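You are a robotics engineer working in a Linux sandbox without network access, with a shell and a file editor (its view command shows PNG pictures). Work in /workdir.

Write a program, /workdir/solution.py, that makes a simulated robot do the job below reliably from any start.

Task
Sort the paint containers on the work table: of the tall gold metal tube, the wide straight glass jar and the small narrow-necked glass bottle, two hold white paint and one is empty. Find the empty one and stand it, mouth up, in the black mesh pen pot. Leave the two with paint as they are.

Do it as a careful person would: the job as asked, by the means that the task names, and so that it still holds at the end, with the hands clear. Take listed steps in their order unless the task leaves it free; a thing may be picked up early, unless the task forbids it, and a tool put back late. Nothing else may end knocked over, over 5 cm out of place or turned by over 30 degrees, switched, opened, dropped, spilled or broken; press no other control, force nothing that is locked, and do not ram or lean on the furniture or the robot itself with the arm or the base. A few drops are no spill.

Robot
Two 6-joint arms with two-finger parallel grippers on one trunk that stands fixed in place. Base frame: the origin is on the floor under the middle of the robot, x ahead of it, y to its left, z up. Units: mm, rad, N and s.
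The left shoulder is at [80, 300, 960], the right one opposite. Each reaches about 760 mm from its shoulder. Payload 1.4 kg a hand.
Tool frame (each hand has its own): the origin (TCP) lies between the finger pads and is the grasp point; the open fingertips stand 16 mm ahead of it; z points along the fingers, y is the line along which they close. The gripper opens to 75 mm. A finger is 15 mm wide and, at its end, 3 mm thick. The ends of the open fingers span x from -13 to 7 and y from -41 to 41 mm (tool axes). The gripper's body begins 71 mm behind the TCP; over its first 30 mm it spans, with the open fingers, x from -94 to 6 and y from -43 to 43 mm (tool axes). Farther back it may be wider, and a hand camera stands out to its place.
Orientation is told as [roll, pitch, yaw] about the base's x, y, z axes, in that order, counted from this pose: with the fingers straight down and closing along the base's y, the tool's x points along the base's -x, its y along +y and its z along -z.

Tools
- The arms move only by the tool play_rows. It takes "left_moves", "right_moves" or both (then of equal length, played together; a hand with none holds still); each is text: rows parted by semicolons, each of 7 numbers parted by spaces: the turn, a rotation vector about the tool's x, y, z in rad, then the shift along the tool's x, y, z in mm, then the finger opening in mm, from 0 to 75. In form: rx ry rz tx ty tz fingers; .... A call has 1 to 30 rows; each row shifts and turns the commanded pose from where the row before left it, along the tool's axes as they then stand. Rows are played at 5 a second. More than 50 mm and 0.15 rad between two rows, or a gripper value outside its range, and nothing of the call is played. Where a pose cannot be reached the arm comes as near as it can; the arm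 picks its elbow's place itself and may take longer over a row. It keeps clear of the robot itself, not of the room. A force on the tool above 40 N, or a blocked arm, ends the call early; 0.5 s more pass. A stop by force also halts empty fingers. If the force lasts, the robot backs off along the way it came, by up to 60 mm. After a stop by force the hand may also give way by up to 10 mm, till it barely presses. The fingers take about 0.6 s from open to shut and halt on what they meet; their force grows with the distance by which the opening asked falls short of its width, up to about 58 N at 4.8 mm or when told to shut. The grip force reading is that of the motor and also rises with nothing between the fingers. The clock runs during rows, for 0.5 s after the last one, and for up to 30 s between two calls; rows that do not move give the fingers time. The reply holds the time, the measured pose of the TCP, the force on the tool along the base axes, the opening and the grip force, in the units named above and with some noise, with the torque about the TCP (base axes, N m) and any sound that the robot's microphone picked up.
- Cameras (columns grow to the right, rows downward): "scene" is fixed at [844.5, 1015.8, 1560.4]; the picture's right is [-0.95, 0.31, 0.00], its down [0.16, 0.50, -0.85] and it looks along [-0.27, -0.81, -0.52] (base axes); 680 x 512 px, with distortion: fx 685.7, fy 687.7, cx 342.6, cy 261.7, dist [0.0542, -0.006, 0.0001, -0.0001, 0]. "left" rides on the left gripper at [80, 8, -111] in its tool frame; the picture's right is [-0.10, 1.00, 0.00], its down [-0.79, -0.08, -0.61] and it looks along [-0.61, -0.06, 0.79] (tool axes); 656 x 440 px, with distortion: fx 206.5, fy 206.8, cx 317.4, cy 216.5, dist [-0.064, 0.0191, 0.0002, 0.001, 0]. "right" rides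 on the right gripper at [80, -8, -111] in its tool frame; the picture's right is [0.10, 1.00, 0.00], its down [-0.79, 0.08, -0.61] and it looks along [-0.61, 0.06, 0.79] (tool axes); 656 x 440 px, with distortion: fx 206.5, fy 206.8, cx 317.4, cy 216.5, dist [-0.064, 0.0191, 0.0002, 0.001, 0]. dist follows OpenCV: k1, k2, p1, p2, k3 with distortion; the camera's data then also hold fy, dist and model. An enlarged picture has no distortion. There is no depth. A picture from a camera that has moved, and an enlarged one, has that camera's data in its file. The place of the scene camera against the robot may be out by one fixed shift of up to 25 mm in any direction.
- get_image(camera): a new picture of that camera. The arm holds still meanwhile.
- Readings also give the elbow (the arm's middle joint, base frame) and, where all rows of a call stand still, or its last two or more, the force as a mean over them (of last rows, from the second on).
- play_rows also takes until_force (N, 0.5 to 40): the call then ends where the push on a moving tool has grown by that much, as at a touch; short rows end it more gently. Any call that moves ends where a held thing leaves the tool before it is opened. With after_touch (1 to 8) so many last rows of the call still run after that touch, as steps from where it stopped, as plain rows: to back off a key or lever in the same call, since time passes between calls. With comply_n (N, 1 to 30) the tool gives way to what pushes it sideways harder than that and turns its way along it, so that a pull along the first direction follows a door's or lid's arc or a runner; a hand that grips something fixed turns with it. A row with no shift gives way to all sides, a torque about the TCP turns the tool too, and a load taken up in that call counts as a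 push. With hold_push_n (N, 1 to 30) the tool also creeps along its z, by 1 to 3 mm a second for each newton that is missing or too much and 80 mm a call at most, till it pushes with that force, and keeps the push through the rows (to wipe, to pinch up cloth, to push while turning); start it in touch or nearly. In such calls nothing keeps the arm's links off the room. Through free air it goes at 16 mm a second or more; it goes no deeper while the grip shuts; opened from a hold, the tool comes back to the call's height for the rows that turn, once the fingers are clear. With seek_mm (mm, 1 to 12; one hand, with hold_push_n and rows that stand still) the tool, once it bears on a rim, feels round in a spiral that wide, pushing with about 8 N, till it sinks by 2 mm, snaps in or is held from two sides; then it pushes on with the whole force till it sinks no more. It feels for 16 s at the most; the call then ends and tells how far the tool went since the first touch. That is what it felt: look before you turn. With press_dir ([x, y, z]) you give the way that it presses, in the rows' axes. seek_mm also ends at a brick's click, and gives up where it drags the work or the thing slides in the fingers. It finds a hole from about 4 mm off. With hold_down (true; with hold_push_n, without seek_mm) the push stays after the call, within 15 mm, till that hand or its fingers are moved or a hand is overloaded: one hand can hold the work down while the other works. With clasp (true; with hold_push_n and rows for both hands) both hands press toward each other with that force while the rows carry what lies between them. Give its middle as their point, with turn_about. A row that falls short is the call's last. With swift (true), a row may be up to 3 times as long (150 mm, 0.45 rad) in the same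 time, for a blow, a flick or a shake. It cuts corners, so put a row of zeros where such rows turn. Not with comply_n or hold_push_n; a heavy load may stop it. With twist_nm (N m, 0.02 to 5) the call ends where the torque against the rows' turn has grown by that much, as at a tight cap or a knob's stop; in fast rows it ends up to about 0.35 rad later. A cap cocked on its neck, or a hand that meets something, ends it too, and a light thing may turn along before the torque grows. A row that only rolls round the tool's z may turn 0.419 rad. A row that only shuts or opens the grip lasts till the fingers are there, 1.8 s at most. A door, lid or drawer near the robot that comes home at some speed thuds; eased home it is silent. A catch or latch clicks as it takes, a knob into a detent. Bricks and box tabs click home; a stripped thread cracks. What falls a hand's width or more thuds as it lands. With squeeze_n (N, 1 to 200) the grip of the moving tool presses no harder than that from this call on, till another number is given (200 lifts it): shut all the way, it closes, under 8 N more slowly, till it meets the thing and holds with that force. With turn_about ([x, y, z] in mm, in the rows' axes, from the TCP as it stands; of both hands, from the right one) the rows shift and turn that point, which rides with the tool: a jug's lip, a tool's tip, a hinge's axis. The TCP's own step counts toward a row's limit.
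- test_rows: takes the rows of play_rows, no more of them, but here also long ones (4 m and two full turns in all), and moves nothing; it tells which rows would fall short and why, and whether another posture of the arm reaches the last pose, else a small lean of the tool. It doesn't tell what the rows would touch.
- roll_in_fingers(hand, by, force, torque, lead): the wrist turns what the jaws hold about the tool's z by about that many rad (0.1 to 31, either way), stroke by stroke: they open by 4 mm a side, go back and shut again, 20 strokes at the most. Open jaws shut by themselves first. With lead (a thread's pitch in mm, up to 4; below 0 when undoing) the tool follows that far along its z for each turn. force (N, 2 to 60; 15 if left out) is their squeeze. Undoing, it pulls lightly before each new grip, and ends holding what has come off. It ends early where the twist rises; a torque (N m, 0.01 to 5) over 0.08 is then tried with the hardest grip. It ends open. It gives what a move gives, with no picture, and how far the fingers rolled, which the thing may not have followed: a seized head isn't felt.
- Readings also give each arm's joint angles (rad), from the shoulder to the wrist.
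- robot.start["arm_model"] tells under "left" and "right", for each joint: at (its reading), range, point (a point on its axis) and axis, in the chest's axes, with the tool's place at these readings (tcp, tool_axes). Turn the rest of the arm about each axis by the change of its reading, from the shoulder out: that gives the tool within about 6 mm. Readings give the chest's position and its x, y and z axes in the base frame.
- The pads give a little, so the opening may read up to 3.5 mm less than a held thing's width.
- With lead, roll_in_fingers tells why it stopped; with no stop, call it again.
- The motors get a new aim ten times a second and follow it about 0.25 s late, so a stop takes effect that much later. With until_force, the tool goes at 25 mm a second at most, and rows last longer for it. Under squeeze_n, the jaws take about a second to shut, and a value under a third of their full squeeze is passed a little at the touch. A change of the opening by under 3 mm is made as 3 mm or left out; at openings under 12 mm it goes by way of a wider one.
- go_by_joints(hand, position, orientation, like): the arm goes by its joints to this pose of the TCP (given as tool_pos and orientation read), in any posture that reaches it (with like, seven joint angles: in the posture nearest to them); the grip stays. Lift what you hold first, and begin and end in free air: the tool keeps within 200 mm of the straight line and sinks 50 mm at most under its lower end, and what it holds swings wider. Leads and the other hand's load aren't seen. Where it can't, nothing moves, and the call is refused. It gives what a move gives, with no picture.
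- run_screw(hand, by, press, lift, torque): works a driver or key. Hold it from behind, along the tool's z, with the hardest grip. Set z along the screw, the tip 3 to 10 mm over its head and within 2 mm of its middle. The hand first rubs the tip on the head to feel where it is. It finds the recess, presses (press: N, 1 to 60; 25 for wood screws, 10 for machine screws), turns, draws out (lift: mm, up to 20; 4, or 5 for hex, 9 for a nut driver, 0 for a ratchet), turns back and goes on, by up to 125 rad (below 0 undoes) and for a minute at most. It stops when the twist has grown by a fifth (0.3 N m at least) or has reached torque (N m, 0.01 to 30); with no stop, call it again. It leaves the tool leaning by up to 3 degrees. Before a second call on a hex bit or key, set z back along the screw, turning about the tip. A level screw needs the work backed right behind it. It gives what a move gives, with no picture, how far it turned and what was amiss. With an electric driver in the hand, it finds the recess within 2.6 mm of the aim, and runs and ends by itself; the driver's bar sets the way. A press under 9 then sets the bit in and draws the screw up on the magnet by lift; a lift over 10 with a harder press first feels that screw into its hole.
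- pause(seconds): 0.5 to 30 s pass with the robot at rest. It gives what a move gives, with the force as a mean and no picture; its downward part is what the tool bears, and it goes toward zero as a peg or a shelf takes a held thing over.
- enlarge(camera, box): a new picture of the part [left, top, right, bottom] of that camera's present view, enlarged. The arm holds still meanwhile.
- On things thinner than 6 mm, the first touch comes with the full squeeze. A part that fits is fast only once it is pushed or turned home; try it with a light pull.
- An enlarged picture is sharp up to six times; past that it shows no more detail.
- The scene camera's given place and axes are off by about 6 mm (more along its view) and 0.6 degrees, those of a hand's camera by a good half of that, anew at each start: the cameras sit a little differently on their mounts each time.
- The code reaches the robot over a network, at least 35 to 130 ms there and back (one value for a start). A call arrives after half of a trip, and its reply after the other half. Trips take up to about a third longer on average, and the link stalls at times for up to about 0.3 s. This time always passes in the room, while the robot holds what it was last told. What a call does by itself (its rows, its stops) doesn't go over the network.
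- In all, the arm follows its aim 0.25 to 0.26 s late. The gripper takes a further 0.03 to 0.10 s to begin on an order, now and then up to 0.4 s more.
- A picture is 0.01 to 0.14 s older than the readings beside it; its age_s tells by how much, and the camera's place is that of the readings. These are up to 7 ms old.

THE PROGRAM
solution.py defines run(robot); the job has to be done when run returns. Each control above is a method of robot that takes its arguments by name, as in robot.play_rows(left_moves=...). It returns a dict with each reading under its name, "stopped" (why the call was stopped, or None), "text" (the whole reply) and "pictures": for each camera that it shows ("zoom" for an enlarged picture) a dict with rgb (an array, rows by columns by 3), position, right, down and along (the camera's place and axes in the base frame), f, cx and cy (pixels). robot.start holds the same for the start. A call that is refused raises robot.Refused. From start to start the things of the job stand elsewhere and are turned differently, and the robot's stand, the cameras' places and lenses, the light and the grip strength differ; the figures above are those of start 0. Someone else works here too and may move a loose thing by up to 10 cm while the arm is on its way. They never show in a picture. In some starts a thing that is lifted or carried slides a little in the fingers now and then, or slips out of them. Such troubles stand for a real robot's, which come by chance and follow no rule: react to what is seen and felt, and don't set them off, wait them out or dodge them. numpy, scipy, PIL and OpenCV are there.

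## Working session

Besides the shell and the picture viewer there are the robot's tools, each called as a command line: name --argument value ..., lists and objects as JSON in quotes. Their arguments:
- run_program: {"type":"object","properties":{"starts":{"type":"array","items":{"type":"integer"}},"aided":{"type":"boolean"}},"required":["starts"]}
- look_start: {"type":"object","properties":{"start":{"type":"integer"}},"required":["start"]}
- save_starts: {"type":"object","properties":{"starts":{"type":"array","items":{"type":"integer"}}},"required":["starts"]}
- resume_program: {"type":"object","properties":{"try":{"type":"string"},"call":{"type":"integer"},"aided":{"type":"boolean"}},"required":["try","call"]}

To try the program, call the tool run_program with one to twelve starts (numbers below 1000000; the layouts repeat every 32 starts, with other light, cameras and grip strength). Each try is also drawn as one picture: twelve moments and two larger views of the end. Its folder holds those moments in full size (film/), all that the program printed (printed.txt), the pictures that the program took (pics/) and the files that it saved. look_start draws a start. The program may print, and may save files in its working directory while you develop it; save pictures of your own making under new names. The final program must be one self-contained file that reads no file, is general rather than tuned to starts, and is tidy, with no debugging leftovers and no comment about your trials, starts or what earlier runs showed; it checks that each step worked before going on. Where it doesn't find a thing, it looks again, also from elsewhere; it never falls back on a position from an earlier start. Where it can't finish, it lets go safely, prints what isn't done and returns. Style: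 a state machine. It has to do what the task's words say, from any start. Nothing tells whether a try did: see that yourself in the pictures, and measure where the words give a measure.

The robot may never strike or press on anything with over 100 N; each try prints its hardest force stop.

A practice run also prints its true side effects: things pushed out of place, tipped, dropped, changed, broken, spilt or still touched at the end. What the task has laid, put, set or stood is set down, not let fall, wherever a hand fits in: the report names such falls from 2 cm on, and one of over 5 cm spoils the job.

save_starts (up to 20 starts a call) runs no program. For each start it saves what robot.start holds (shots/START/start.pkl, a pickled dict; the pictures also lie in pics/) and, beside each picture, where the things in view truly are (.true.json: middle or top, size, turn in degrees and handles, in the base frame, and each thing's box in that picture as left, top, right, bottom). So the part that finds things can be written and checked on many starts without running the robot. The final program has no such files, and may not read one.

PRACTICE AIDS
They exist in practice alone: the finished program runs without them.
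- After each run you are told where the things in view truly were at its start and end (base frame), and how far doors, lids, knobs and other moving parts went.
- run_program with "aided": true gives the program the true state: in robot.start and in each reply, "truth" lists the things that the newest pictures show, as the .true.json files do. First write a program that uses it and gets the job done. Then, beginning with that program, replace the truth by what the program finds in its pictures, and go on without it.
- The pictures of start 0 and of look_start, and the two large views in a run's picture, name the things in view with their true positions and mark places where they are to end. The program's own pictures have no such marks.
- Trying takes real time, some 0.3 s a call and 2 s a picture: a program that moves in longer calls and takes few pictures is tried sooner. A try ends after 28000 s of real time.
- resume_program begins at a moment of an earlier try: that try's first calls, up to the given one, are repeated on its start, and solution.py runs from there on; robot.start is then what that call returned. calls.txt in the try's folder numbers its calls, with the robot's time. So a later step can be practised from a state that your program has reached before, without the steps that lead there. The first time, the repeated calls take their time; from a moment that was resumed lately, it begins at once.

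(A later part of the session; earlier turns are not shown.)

```bash
cd /workdir && sed -n 900,1379p solution.py
```

```text
# ---------------------------------------------------------------- the robot's controls

class Stopped(Exception):
    """A move ended early, or the tube left the hand."""


def box_corners(name, stance, margin):
    """The corners of a box round a thing."""
    side = np.array([-1, 1]) * (RADIUS[name] + margin)
    return stance.foot + grid(side, side, (-margin, HEIGHT[name] + margin)) @ frame(stance.axis, (1, 0, 0)).T


class Rig:
    """The robot's controls and cameras, in terms of true poses as the belief has them."""

    def __init__(self, robot):
        self.robot = robot
        self.readings = dict(robot.start)
        self.command = {hand: self.read(hand) for hand in HANDS}
        self.fingers = dict.fromkeys(HANDS, OPEN)
        self.lenses = {camera: Lens(robot.start["pictures"][camera]) for camera in CAMERAS}
        self.belief = Belief({"scene": self.lenses["scene"].given, **self.command})
        self.mounts = {camera: self.belief.given[camera].inverse() @ self.lenses[camera].given
                       for camera in CAMERAS}
        self.table_tones = {}

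    def read(self, hand):
        attitude = Rotation.from_euler("xyz", self.readings[hand + "_orientation"]).as_matrix()
        return Pose(np.array(self.readings[hand + "_tool_pos"], float), attitude @ FINGERS_DOWN)

    def pose(self, hand):
        return self.belief.pose(hand)

    def opening(self, hand):
        return self.readings[hand + "_opening"]

    def is_borne(self, hand):
        """Whether a hand stays well over its command, as when its load has come to rest."""
        return self.read(hand).pos[2] - self.command[hand].pos[2] > 7

    def play(self, hand, commands):
        """Play one row for each commanded pose."""
        for first in range(0, len(commands), 30):
            rows = []
            for pose in commands[first:first + 30]:
                step = self.command[hand].inverse() @ pose
                row = [*Rotation.from_matrix(step.rot).as_rotvec(), *step.pos, self.fingers[hand]]
                rows.append(" ".join(f"{value:.5f}" for value in row))
                self.command[hand] = pose
            reply = self.robot.play_rows(**{hand + "_moves": "; ".join(rows)})
            self.readings.update(reply)
            self.belief.hand_moved(hand, self.read(hand))
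            if reply["stopped"]:
                self.command[hand] = self.read(hand)
                raise Stopped(reply["stopped"])

    def move(self, hand, poses, step=26.0):
        """Go through poses and ease into the last, keeping the lead that the soft joints need."""
        now, told = self.read(hand), self.command[hand]
        lead, twist = limited(told.pos - now.pos, 35), turn(limited(turn_between(now.rot, told.rot), 0.08))
        aims = [pose @ self.belief.error[hand].inverse() for pose in poses]
        commands = [told] + sweep([told] + [Pose(aim.pos + lead, twist @ aim.rot) for aim in aims],
                                  step, step / 250)
        self.play(hand, commands[1:-1] + [commands[-2].toward(commands[-1], s) for s in (0.65, 1)])

    def settle(self, hand, target, point=NO_ERROR.pos, step=12.0):
        """Go to a pose close by, then take out what friction leaves at a point of the tool."""
        aim = target @ self.belief.error[hand].inverse()
        self.move(hand, [target], step)
        for _ in range(2):
            now = self.read(hand)
            miss = aim.pos - now.pos + (aim.rot - now.rot) @ point
            there = norm(level(miss)) < 2 and abs(miss[2]) < 7 and norm(turn_between(now.rot, aim.rot)) < 0.03
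            if there or miss[2] < 0 and self.is_borne(hand):
                return
            self.move(hand, [now.toward(aim, 0.8) @ self.belief.error[hand]], step)

    def relax(self, hand):
        """Bring the command back to where the hand is, so that it presses on nothing."""
        self.play(hand, sweep([self.command[hand], self.read(hand)], 20, 0.08))

    def set_fingers(self, hand, openings):
        for opening in openings:
            self.fingers[hand] = opening
            self.play(hand, [self.command[hand]])

    def look(self, cameras, close_on=()):
        """Take pictures of some things, or of the work area, and bring the belief up to date."""
        belief, views = self.belief, []
        points = [box_corners(name, belief.things[name], 40) for name in close_on]
        points = points or [grid(*WORK_AREA, (TABLE, TABLE + 230))]
        balls = np.vstack([balls_at(hand, [self.pose(hand)]) for hand in HANDS])
        for camera in cameras:
            box = self.lenses[camera].place(belief.pose(camera) @ self.mounts[camera]).box_round(np.vstack(points))
            if box:
                picture = self.robot.enlarge(camera=camera, box=box)["pictures"]["zoom"]
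                views.append(View(camera, picture, self.table_tones.get(camera), balls))
                self.table_tones[camera] = views[-1].table
        self.belief, seen = belief.updated(views)
        return seen

# ---------------------------------------------------------------- the job

LOOKOUTS = [(400, 240, 28 * DEG), (330, 340, 40 * DEG), (430, 140, 0.0)]
HELD_WIDTH = (36.0, 58.0)
SAFE_OVERLAP = 45.0
MOST_REGRIPS, MOST_VISITS = 3, 10


class State(Enum):
    RAISE = "raise_hands"
    SURVEY = "survey"
    PLAN = "make_plan"
    APPROACH = "approach"
    REACH = "reach"
    GRASP = "grasp"
    LIFT = "lift"
    CARRY = "carry"
    ALIGN = "align"
    INSERT = "insert"
    RELEASE = "release"
    VERIFY = "verify"
    PUT_BACK = "put_back"
    RECOVER = "recover"
    DONE = "done"


class Stuck(Exception):
    """The job can't be finished."""


class Job:
    """The state machine. Each state is a method that returns the next state."""

    def __init__(self, robot):
        self.robot, self.rig = robot, Rig(robot)
        self.plan = self.home = self.first_grip = None
        self.planned_feet, self.visits = {}, Counter()

    def run(self):
        state = State.RAISE
        try:
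            while state is not State.DONE:
                self.visits[state] += 1
                if self.visits[state] > MOST_VISITS:
                    raise Stuck(f"step {state.name} keeps failing")
                try:
                    state = getattr(self, state.value)()
                except (Stopped, self.robot.Refused) as trouble:
                    print(f"{state.name} was cut short: {trouble}")
                    state = State.RECOVER
        except Stuck as reason:
            self.give_up(reason)
        else:
            print("Done: the empty tube stands mouth up in the pen pot.")

    # ------------------------------------------------------------ what is known

    @property
    def belief(self):
        return self.rig.belief

    @property
    def tube(self):
        return self.belief.things["tube"]

    @property
    def pot(self):
        return self.belief.things["pot"]

    def around(self, hand):
        other = other_hand(hand)
        around = Surroundings(dict(self.belief.things), balls_at(other, [self.rig.pose(other)]))
        return around.without("tube") if hand == self.belief.holder else around

    def note_places(self):
        self.planned_feet = {name: stance.foot for name, stance in self.belief.things.items()
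                             if not (name == "tube" and self.belief.holder)}

    def something_moved(self):
        return any(norm(self.belief.things[name].foot - foot) > 18
                   for name, foot in self.planned_feet.items())

    def height_in_pot(self):
        return self.tube.foot[2] - self.pot.foot[2] - POT_FLOOR

    def tube_in_pot(self):
        return (self.height_in_pot() < RIM - 6
                and norm(level(self.tube.foot - self.pot.foot)) < RADIUS["pot"] - RADIUS["tube"] + 8)

    def holds_tube(self, hand):
        return self.rig.fingers[hand] == 0 and HELD_WIDTH[0] < self.rig.opening(hand) < HELD_WIDTH[1]

    def needs_regrip(self):
        """Whether the tube has slid so far that another slide could take it out of the fingers."""
        at_first, now = (dot(grip.at(HEIGHT["tube"]), grip.axis) for grip in (self.first_grip, self.belief.grip))
        return now < min(at_first - 16, SAFE_OVERLAP) and self.visits[State.GRASP] <= MOST_REGRIPS

    def look(self, close_on=(), cameras=CAMERAS):
        """Look at some things, and all round if one of them doesn't show."""
        if self.belief.holder and not self.holds_tube(self.belief.holder):
            raise Stopped("the tube has left the fingers")
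        seen = self.rig.look(cameras, close_on)
        return seen if all(seen[name] for name in close_on) else self.rig.look(CAMERAS)

    # ------------------------------------------------------------ moves

    def go_to_any(self, hand, goals):
        """Take an empty hand to the first of some poses to which there is a clear way."""
        for goal in goals:
            value, way = plan_route(hand, self.rig.pose(hand), goal, self.around(hand))
            if value > 0:
                self.rig.move(hand, way[1:])
                return True
        return False

    def travel(self, way):
        """Take the working hand along a way, leg by leg, while nothing has moved or slid."""
        hand, grip = self.plan.hand, self.belief.grip
        poses = sweep(way, 20, 0.08)
        ends = [end for end in range(len(poses) - 4, 1, -8)][::-1] + [len(poses)]
        for first, end in zip([0] + ends, ends):
            self.rig.move(hand, poses[first:end], 18 if grip else 26)
            self.look()
            if self.something_moved() or (grip and norm(self.belief.grip.foot - grip.foot) > 14):
                return False
        return True

    def move_tube(self, stance, heading, step=12.0):
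        grip = self.belief.grip
        self.rig.settle(self.plan.hand, tool_for(grip, stance, heading), grip.foot, step)

    def present_heading(self):
        return unit(level(self.rig.pose(self.plan.hand).rot[:, 2]))

    def post_watcher(self, work, other_eyes):
        """Put the free hand where its camera sees the pot and is out of the way of the work."""
        plan = self.plan
        around = Surroundings(dict(self.belief.things), balls_at(plan.hand, work))
        poses = plan_watch(plan.watcher, self.pot.at(105), around, self.belief.pose("scene").pos, other_eyes)
        return self.go_to_any(plan.watcher, poses[:6] + [lookout(plan.watcher, *LOOKOUTS[1])])

    def work_at_pot(self, grip):
        poses = [self.plan.placing.tool(grip, self.pot, height) for height in (HOVER_HEIGHT + 20, 0)]
        return poses + [backed(poses[-1], STANDOFF)]

    def lower_onto(self, stance, heading):
        """Bring the tube down till the support takes it and the hand sinks no more."""
        rig, hand = self.rig, self.plan.hand
        self.move_tube(stance, heading, 9)
        for _ in range(5):
            before, above = rig.read(hand).pos[2], self.tube.foot[2] - stance.foot[2]
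            if above < -8 or rig.is_borne(hand):
                return
            rig.move(hand, [rig.pose(hand).shifted(-np.clip(above + 8, 8, 18) * UP)], 6)
            if above < 6 and before - rig.read(hand).pos[2] < 2:
                return

    def let_go(self):
        """Open the fingers and draw them back from the tube."""
        hand = self.plan.hand
        if self.belief.holder:
            foot = self.tube.foot
            support = TABLE + POT_FLOOR * self.tube_in_pot()
            self.belief.let_go(Stance(level(foot) + support * UP), doubt_of((10.0, 10.0, 2.0), 4 * DEG))
        self.rig.relax(hand)
        self.rig.set_fingers(hand, (56, OPEN))
        self.rig.move(hand, [backed(self.rig.pose(hand), STANDOFF)], 14)

    def stand_on_table(self, spot, heading):
        self.lower_onto(Stance(level(spot) + TABLE * UP), heading)
        self.let_go()
        return State.PLAN if evidence("tube", self.look(["tube"])["tube"]) > CONVINCING else State.SURVEY

    # ------------------------------------------------------------ states

    def raise_hands(self):
        for hand in HANDS:
            self.rig.move(hand, [self.rig.pose(hand).shifted(100 * UP)])
        return State.SURVEY

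    def survey(self):
        """Find the things. The jar and the bottle are found by their white paint,
        so where both show, the tube is the empty one."""
        sightings = Counter()
        for place in LOOKOUTS:
            for hand in HANDS:
                self.go_to_any(hand, [lookout(hand, *place)])
            for name, qualities in self.rig.look(CAMERAS).items():
                if sightings[name] or name in GLASS or evidence(name, qualities) > CONVINCING:
                    sightings[name] += len(qualities)
                else:
                    self.belief.things.pop(name, None)
            if all(sightings[name] >= 2 for name in RADIUS):
                break
        for name in GLASS:
            if name not in self.belief.things:
                raise Stuck(f"no paint shows in the {name}, so the tube isn't known to be the empty one")
        for name in ("tube", "pot"):
            if name not in self.belief.things:
                raise Stuck(f"the {name} isn't seen standing on the table")
        return State.VERIFY if self.tube_in_pot() else State.PLAN

    def make_plan(self):
        self.note_places()
        plan = plan_job(Surroundings(dict(self.belief.things)))
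        if not plan:
            raise Stuck("neither hand has a clear way to take the tube to the pot")
        self.plan, self.home = plan, self.tube.foot
        at_tube = tool_for(plan.grip, self.tube, plan.heading)
        work = [backed(at_tube, STANDOFF), at_tube, at_tube.shifted(120 * UP), *self.work_at_pot(plan.grip)]
        self.post_watcher(work + [work[2].toward(work[3], 0.5)], [self.belief.pose("scene").pos])
        return State.APPROACH

    def approach(self):
        plan = self.plan
        goal = backed(tool_for(plan.grip, self.tube, plan.heading), STANDOFF)
        value, way = plan_route(plan.hand, self.rig.pose(plan.hand), goal, self.around(plan.hand))
        if value <= 0:
            return State.SURVEY
        return State.REACH if self.travel(way) else State.PLAN

    def reach(self):
        """Close in on the tube in stages, aiming by the hand's own camera."""
        plan, stages = self.plan, [STANDOFF, 46, 0]

        def goal():
            return backed(tool_for(plan.grip, self.tube, plan.heading), stages[0])

        def on_aim():
            miss = self.rig.pose(plan.hand).inverse() @ goal()
            up, aside, ahead = abs(miss.pos)
            slack = stages[0] / 20
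            return aside < 3.5 + slack and ahead < 6 + 2 * slack and up < 9 + slack

        for _ in range(9):
            if on_aim() and len(stages) > 1:
                stages.pop(0)
            self.rig.settle(plan.hand, goal())
            seen = self.look(["tube"], (plan.hand, "scene"))
            if self.something_moved() or plan.hand not in seen["tube"]:
                break
            if on_aim() and len(stages) == 1:
                return State.GRASP
        self.rig.move(plan.hand, [backed(self.rig.pose(plan.hand), STANDOFF - stages[0])], 14)
        return State.PLAN if self.something_moved() else State.SURVEY

    def grasp(self):
        self.rig.set_fingers(self.plan.hand, (58, 0))
        if not self.holds_tube(self.plan.hand):
            raise Stopped("the fingers didn't close on the tube")
        self.belief.take_hold(self.plan.hand)
        self.home, self.first_grip = self.tube.foot, self.belief.grip
        return State.LIFT

    def lift(self):
        for _ in range(3):
            foot = self.tube.foot
            self.move_tube(Stance(level(foot) + max(foot[2] + 10, TABLE + 34) * UP), self.present_heading())
            self.look(["tube"])
            if self.needs_regrip():
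                return State.PUT_BACK
            if self.tube.foot[2] > TABLE + 16:
                return State.CARRY
        return State.PUT_BACK

    def carry(self):
        plan, grip = self.plan, self.belief.grip
        self.note_places()
        if self.tube.foot[2] < TABLE + 12:
            return State.LIFT
        if self.needs_regrip() and 2 * norm(level(self.tube.foot - self.home)) < norm(self.pot.foot - self.home):
            return State.PUT_BACK
        value, plan.placing = plan_placing(plan.hand, grip, Surroundings(dict(self.belief.things)))
        if value <= 0:
            return State.PUT_BACK
        work = self.work_at_pot(grip)
        if min(self.around(plan.hand).margins(plan.hand, work)[1]) < 12:
            self.post_watcher(work + [self.rig.pose(plan.hand)], [self.belief.pose("scene").pos])
        # The higher it comes in, the less a slide on the way matters.
        for height in (HOVER_HEIGHT + 20, HOVER_HEIGHT):
            goal = plan.placing.tool(grip, self.pot, height)
            value, way = plan_route(plan.hand, self.rig.pose(plan.hand), goal, self.around(plan.hand), grip)
            if value > 0 and (height == HOVER_HEIGHT or posture(plan.hand, [goal])[0][0] > 20):
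                return State.ALIGN if self.travel(way) else State.CARRY
        return State.PUT_BACK

    def align(self):
        """Bring the tube's foot just over the middle of the pot, as seen from two sides."""
        placing, eyes = self.plan.placing, []
        for _ in range(12):
            seen = self.look(["tube", "pot"])
            goal = placing.stance(self.pot, RIM + 12)
            aside, above = norm(level(goal.foot - self.tube.foot)), self.height_in_pot() - RIM
            doubt = self.belief.widest((self.belief.slopes("tube", 0) - self.belief.slopes("pot", RIM))[:2])
            if self.something_moved() or aside > 30:
                return State.CARRY
            if doubt > 3.6 or not seen["pot"] or not seen["tube"]:
                eyes.append((self.rig.pose(self.plan.watcher) @ self.rig.mounts[self.plan.watcher]).pos)
                self.post_watcher(self.work_at_pot(self.belief.grip), eyes)
            elif aside < 3.5 and above < 22 and norm(goal.axis - self.tube.axis) < 3 * DEG or self.tube_in_pot():
                return State.INSERT
            elif aside > 7 and above < 8:
                self.move_tube(self.tube.shifted((20 - above) * UP), placing.heading)
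            else:
                self.move_tube(goal.shifted(min(aside, 12) * UP * (aside > 7)), placing.heading)
        return State.PUT_BACK

    def insert(self):
        placing = self.plan.placing
        if self.height_in_pot() > 70:
            self.move_tube(placing.stance(self.pot, 58), placing.heading, 9)
            self.look(["tube", "pot"])
            if not self.tube_in_pot():
                return State.RECOVER
        self.lower_onto(placing.stance(self.pot, 0), placing.heading)
        self.look(["tube", "pot"])
        return State.RELEASE if self.tube_in_pot() and self.height_in_pot() < 10 else State.RECOVER

    def release(self):
        self.let_go()
        return State.VERIFY

    def verify(self):
        hand = self.plan.hand if self.plan else HANDS[0]
        self.go_to_any(hand, [lookout(hand, *place) for place in LOOKOUTS])
        seen = self.look(["tube", "pot"])
        if seen["tube"] and seen["pot"] and self.tube_in_pot() and self.tube.tilt < 16 * DEG:
            return State.DONE
        return State.SURVEY

    def put_back(self):
        """Stand the tube on the table again, to take it anew."""
        hand, grip = self.plan.hand, self.belief.grip
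        self.note_places()
        others = [stance.foot for name, stance in self.belief.things.items() if name != "tube"]
        spots = [self.home] + [self.home + share * (foot - self.home) for foot in others for share in (0.25, 0.5)]
        spots.sort(key=lambda spot: norm(spot - self.tube.foot) + norm(spot - self.home))
        if norm(level(self.tube.foot - self.home)) < 20:
            return self.stand_on_table(self.tube.foot, self.present_heading())
        for spot in spots:
            around = self.around(hand)
            there = Surroundings({**around.things, "tube": Stance(spot)}, around.balls)
            value, heading = plan_approach(hand, grip, there)
            if value <= 0 or around.gap(Stance(spot).at(np.array([20.0, 90.0]))).min() < RADIUS["tube"] + 14:
                continue
            goal = tool_for(grip, Stance(spot + 25 * UP), heading)
            value, way = plan_route(hand, self.rig.pose(hand), goal, around, grip)
            if value > 0:
                return self.stand_on_table(spot, heading) if self.travel(way) else State.PUT_BACK
        raise Stuck("there is no free place to stand the tube")

    def recover(self):
        hand = self.belief.holder
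        if hand and self.holds_tube(hand):
            self.look(["tube", "pot"])
            if not self.tube_in_pot():
                return State.LIFT
            return State.RELEASE if self.height_in_pot() < 15 else State.INSERT
        if self.plan:
            self.let_go()
        return State.SURVEY

    def give_up(self, reason):
        print(f"Not done: the empty container isn't in the pen pot, because {reason}.")
        with suppress(Stuck, Stopped, self.robot.Refused):
            if self.belief.holder and not self.tube_in_pot():
                self.put_back()
        with suppress(Stopped, self.robot.Refused):
            if self.belief.holder:
                support = TABLE + POT_FLOOR * self.tube_in_pot()
                self.lower_onto(Stance(level(self.tube.foot) + support * UP), self.present_heading())
                self.let_go()
            for hand in HANDS:
                self.go_to_any(hand, [lookout(hand, *place) for place in LOOKOUTS])


def run(robot):
    Job(robot).run()
```

```bash
cd /workdir && cp -r src bak/src_04 && cp solution.py bak/final_v2_unwrapped.py && grep -n '.\{101,\}' src/[a-y]*.py | grep -v '# DEV$'; for f in src/[a-y]*.py; do echo "== $f"; head -3 $f | cat -A | cut -c1-80; tail -2 $f | cat -A | cut -c1-60; done; python -m black --version 2>/dev/null; python -m pycodestyle --version 2>/dev/null
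```

```text
src/c_plan.py:162:                                              np.array([22, 33, 44, 55]) * DEG, (300, 370, 440, 520)):
src/c_plan.py:170:        parallax = min(norm(np.cross(unit(eye - target), unit(other - target))) for other in other_eyes)
src/e_vision.py:82:        brown = (found[:, 0] < 4.4) & (found[:, 1] > 0.07) & (found[:, 1] < 0.35) & (found[:, 2] < 0.25)
src/e_vision.py:126:        local = np.column_stack([radius * np.cos(parts[:, 0]), radius * np.sin(parts[:, 0]), parts[:, 1]])
src/e_vision.py:157:    drop = (windows(profile, len(kernel), axis=1) @ kernel) * windows(inside, len(kernel), axis=1).all(-1)
src/e_vision.py:194:    """The root of a weight. What an outline tells only faintly, such as distance, counts less still."""
src/e_vision.py:223:    weight = weight[:6, :6] - weight[:6, 6:] @ np.linalg.solve((weight + prior)[6:, 6:], weight[6:, :6])
src/e_vision.py:224:    return Sighting(stance, gauge_of(weight, half), agree.sum() / max(inside.sum(), 0.5 * len(points)))
src/e_vision.py:244:    places = best_places(view, [(scores[i], guess.shifted(offsets[i])) for i in np.argsort(-scores)[:40]], 2)
src/e_vision.py:256:        if view.project(foot + np.vstack([offsets[::37], offsets[::37] + HEIGHT[name] * UP]))[1].any():
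src/f_belief.py:119:        """The best sighting of a thing near its place, as gauged slopes, gauged miss and quality."""
src/f_belief.py:138:        """Take in what the views show near the known places. Gives the quality by thing and camera."""
src/f_belief.py:154:        for name, camera, quality, misfit in zip(names, cameras, qualities, left_over.reshape(-1, 6)):
src/f_belief.py:175:        found = [seen for view in views for seen in look_all_over(self.placed(view, name), name, area)]
src/f_belief.py:179:            if seen.quality > FAINTEST[name] + 0.08 and all(norm(foot - old) > 35 for old in places):
src/f_belief.py:200:            if name == "tube" and self.holder or name in GLASS and max(seen[name].values(), default=0) > 0.55:
src/f_belief.py:207:            for foot in after.other_places(name, [view for view in views if view.camera not in seen[name]], area):
src/f_belief.py:213:                        and not trial.mixes_up_glass() and not (known and norm(foot - known.foot) > reach + 10)):
src/g_rig.py:11:    return stance.foot + grid(side, side, (-margin, HEIGHT[name] + margin)) @ frame(stance.axis, (1, 0, 0)).T
src/g_rig.py:61:        lead, twist = limited(told.pos - now.pos, 35), turn(limited(turn_between(now.rot, told.rot), 0.08))
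src/g_rig.py:74:            there = norm(level(miss)) < 2 and abs(miss[2]) < 7 and norm(turn_between(now.rot, aim.rot)) < 0.03
src/g_rig.py:95:            box = self.lenses[camera].place(belief.pose(camera) @ self.mounts[camera]).box_round(np.vstack(points))
src/h_job.py:90:                and norm(level(self.tube.foot - self.pot.foot)) < RADIUS["pot"] - RADIUS["tube"] + 8)
src/h_job.py:93:        return self.rig.fingers[hand] == 0 and HELD_WIDTH[0] < self.rig.opening(hand) < HELD_WIDTH[1]
src/h_job.py:97:        at_first, now = (dot(grip.at(HEIGHT["tube"]), grip.axis) for grip in (self.first_grip, self.belief.grip))
src/h_job.py:141:        poses = plan_watch(plan.watcher, self.pot.at(105), around, self.belief.pose("scene").pos, other_eyes)
src/h_job.py:145:        poses = [self.plan.placing.tool(grip, self.pot, height) for height in (HOVER_HEIGHT + 20, 0)]
src/h_job.py:166:            self.belief.let_go(Stance(level(foot) + support * UP), doubt_of((10.0, 10.0, 2.0), 4 * DEG))
src/h_job.py:174:        return State.PLAN if evidence("tube", self.look(["tube"])["tube"]) > CONVINCING else State.SURVEY
src/h_job.py:199:                raise Stuck(f"no paint shows in the {name}, so the tube isn't known to be the empty one")
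src/h_job.py:212:        work = [backed(at_tube, STANDOFF), at_tube, at_tube.shifted(120 * UP), *self.work_at_pot(plan.grip)]
src/h_job.py:260:            self.move_tube(Stance(level(foot) + max(foot[2] + 10, TABLE + 34) * UP), self.present_heading())
src/h_job.py:273:        if self.needs_regrip() and 2 * norm(level(self.tube.foot - self.home)) < norm(self.pot.foot - self.home):
src/h_job.py:284:            value, way = plan_route(plan.hand, self.rig.pose(plan.hand), goal, self.around(plan.hand), grip)
src/h_job.py:296:            doubt = self.belief.widest((self.belief.slopes("tube", 0) - self.belief.slopes("pot", RIM))[:2])
src/h_job.py:301:                eyes.append((self.rig.pose(self.plan.watcher) @ self.rig.mounts[self.plan.watcher]).pos)
src/h_job.py:303:            elif aside < 3.5 and above < 22 and norm(goal.axis - self.tube.axis) < 3 * DEG or self.tube_in_pot():
src/h_job.py:339:        spots = [self.home] + [self.home + share * (foot - self.home) for foot in others for share in (0.25, 0.5)]
src/h_job.py:347:            if value <= 0 or around.gap(Stance(spot).at(np.array([20.0, 90.0]))).min() < RADIUS["tube"] + 14:
src/h_job.py:374:                self.lower_onto(Stance(level(self.tube.foot) + support * UP), self.present_heading())
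== src/a_head.py
"""Stand the empty paint container in the black mesh pen pot.$
$
Lengths are in mm and angles in rad, in the robot's base frame.$
    return out$
$
== src/b_body.py
$
# ---------------------------------------------------------------- the robot's b
$
            clear = np.minimum(clear, np.minimum(gaps, np.ma
        return room, clear$
== src/c_plan.py
$
# ---------------------------------------------------------------- planning$
$
    return Pose(np.array([ahead, side * aside, 1090.0]),$
                pointing(turn(-side * inward * UP)[:, 0], 65
== src/e_vision.py
$
# ---------------------------------------------------------------- seeing$
$
            scored.append((scores.max(), Stance(foot + offse
    return [fit(view, name, place) for place in best_places(
== src/f_belief.py
$
# ---------------------------------------------------------------- keeping track
$
                    score = to_beat = trial_score$
        return after, seen$
== src/g_rig.py
$
# ---------------------------------------------------------------- the robot's c
$
        LOOKED(self, views, seen)  # DEV$
        return seen$
== src/h_job.py
$
# ---------------------------------------------------------------- the job$
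$
def run(robot):$
    Job(robot).run()$
```

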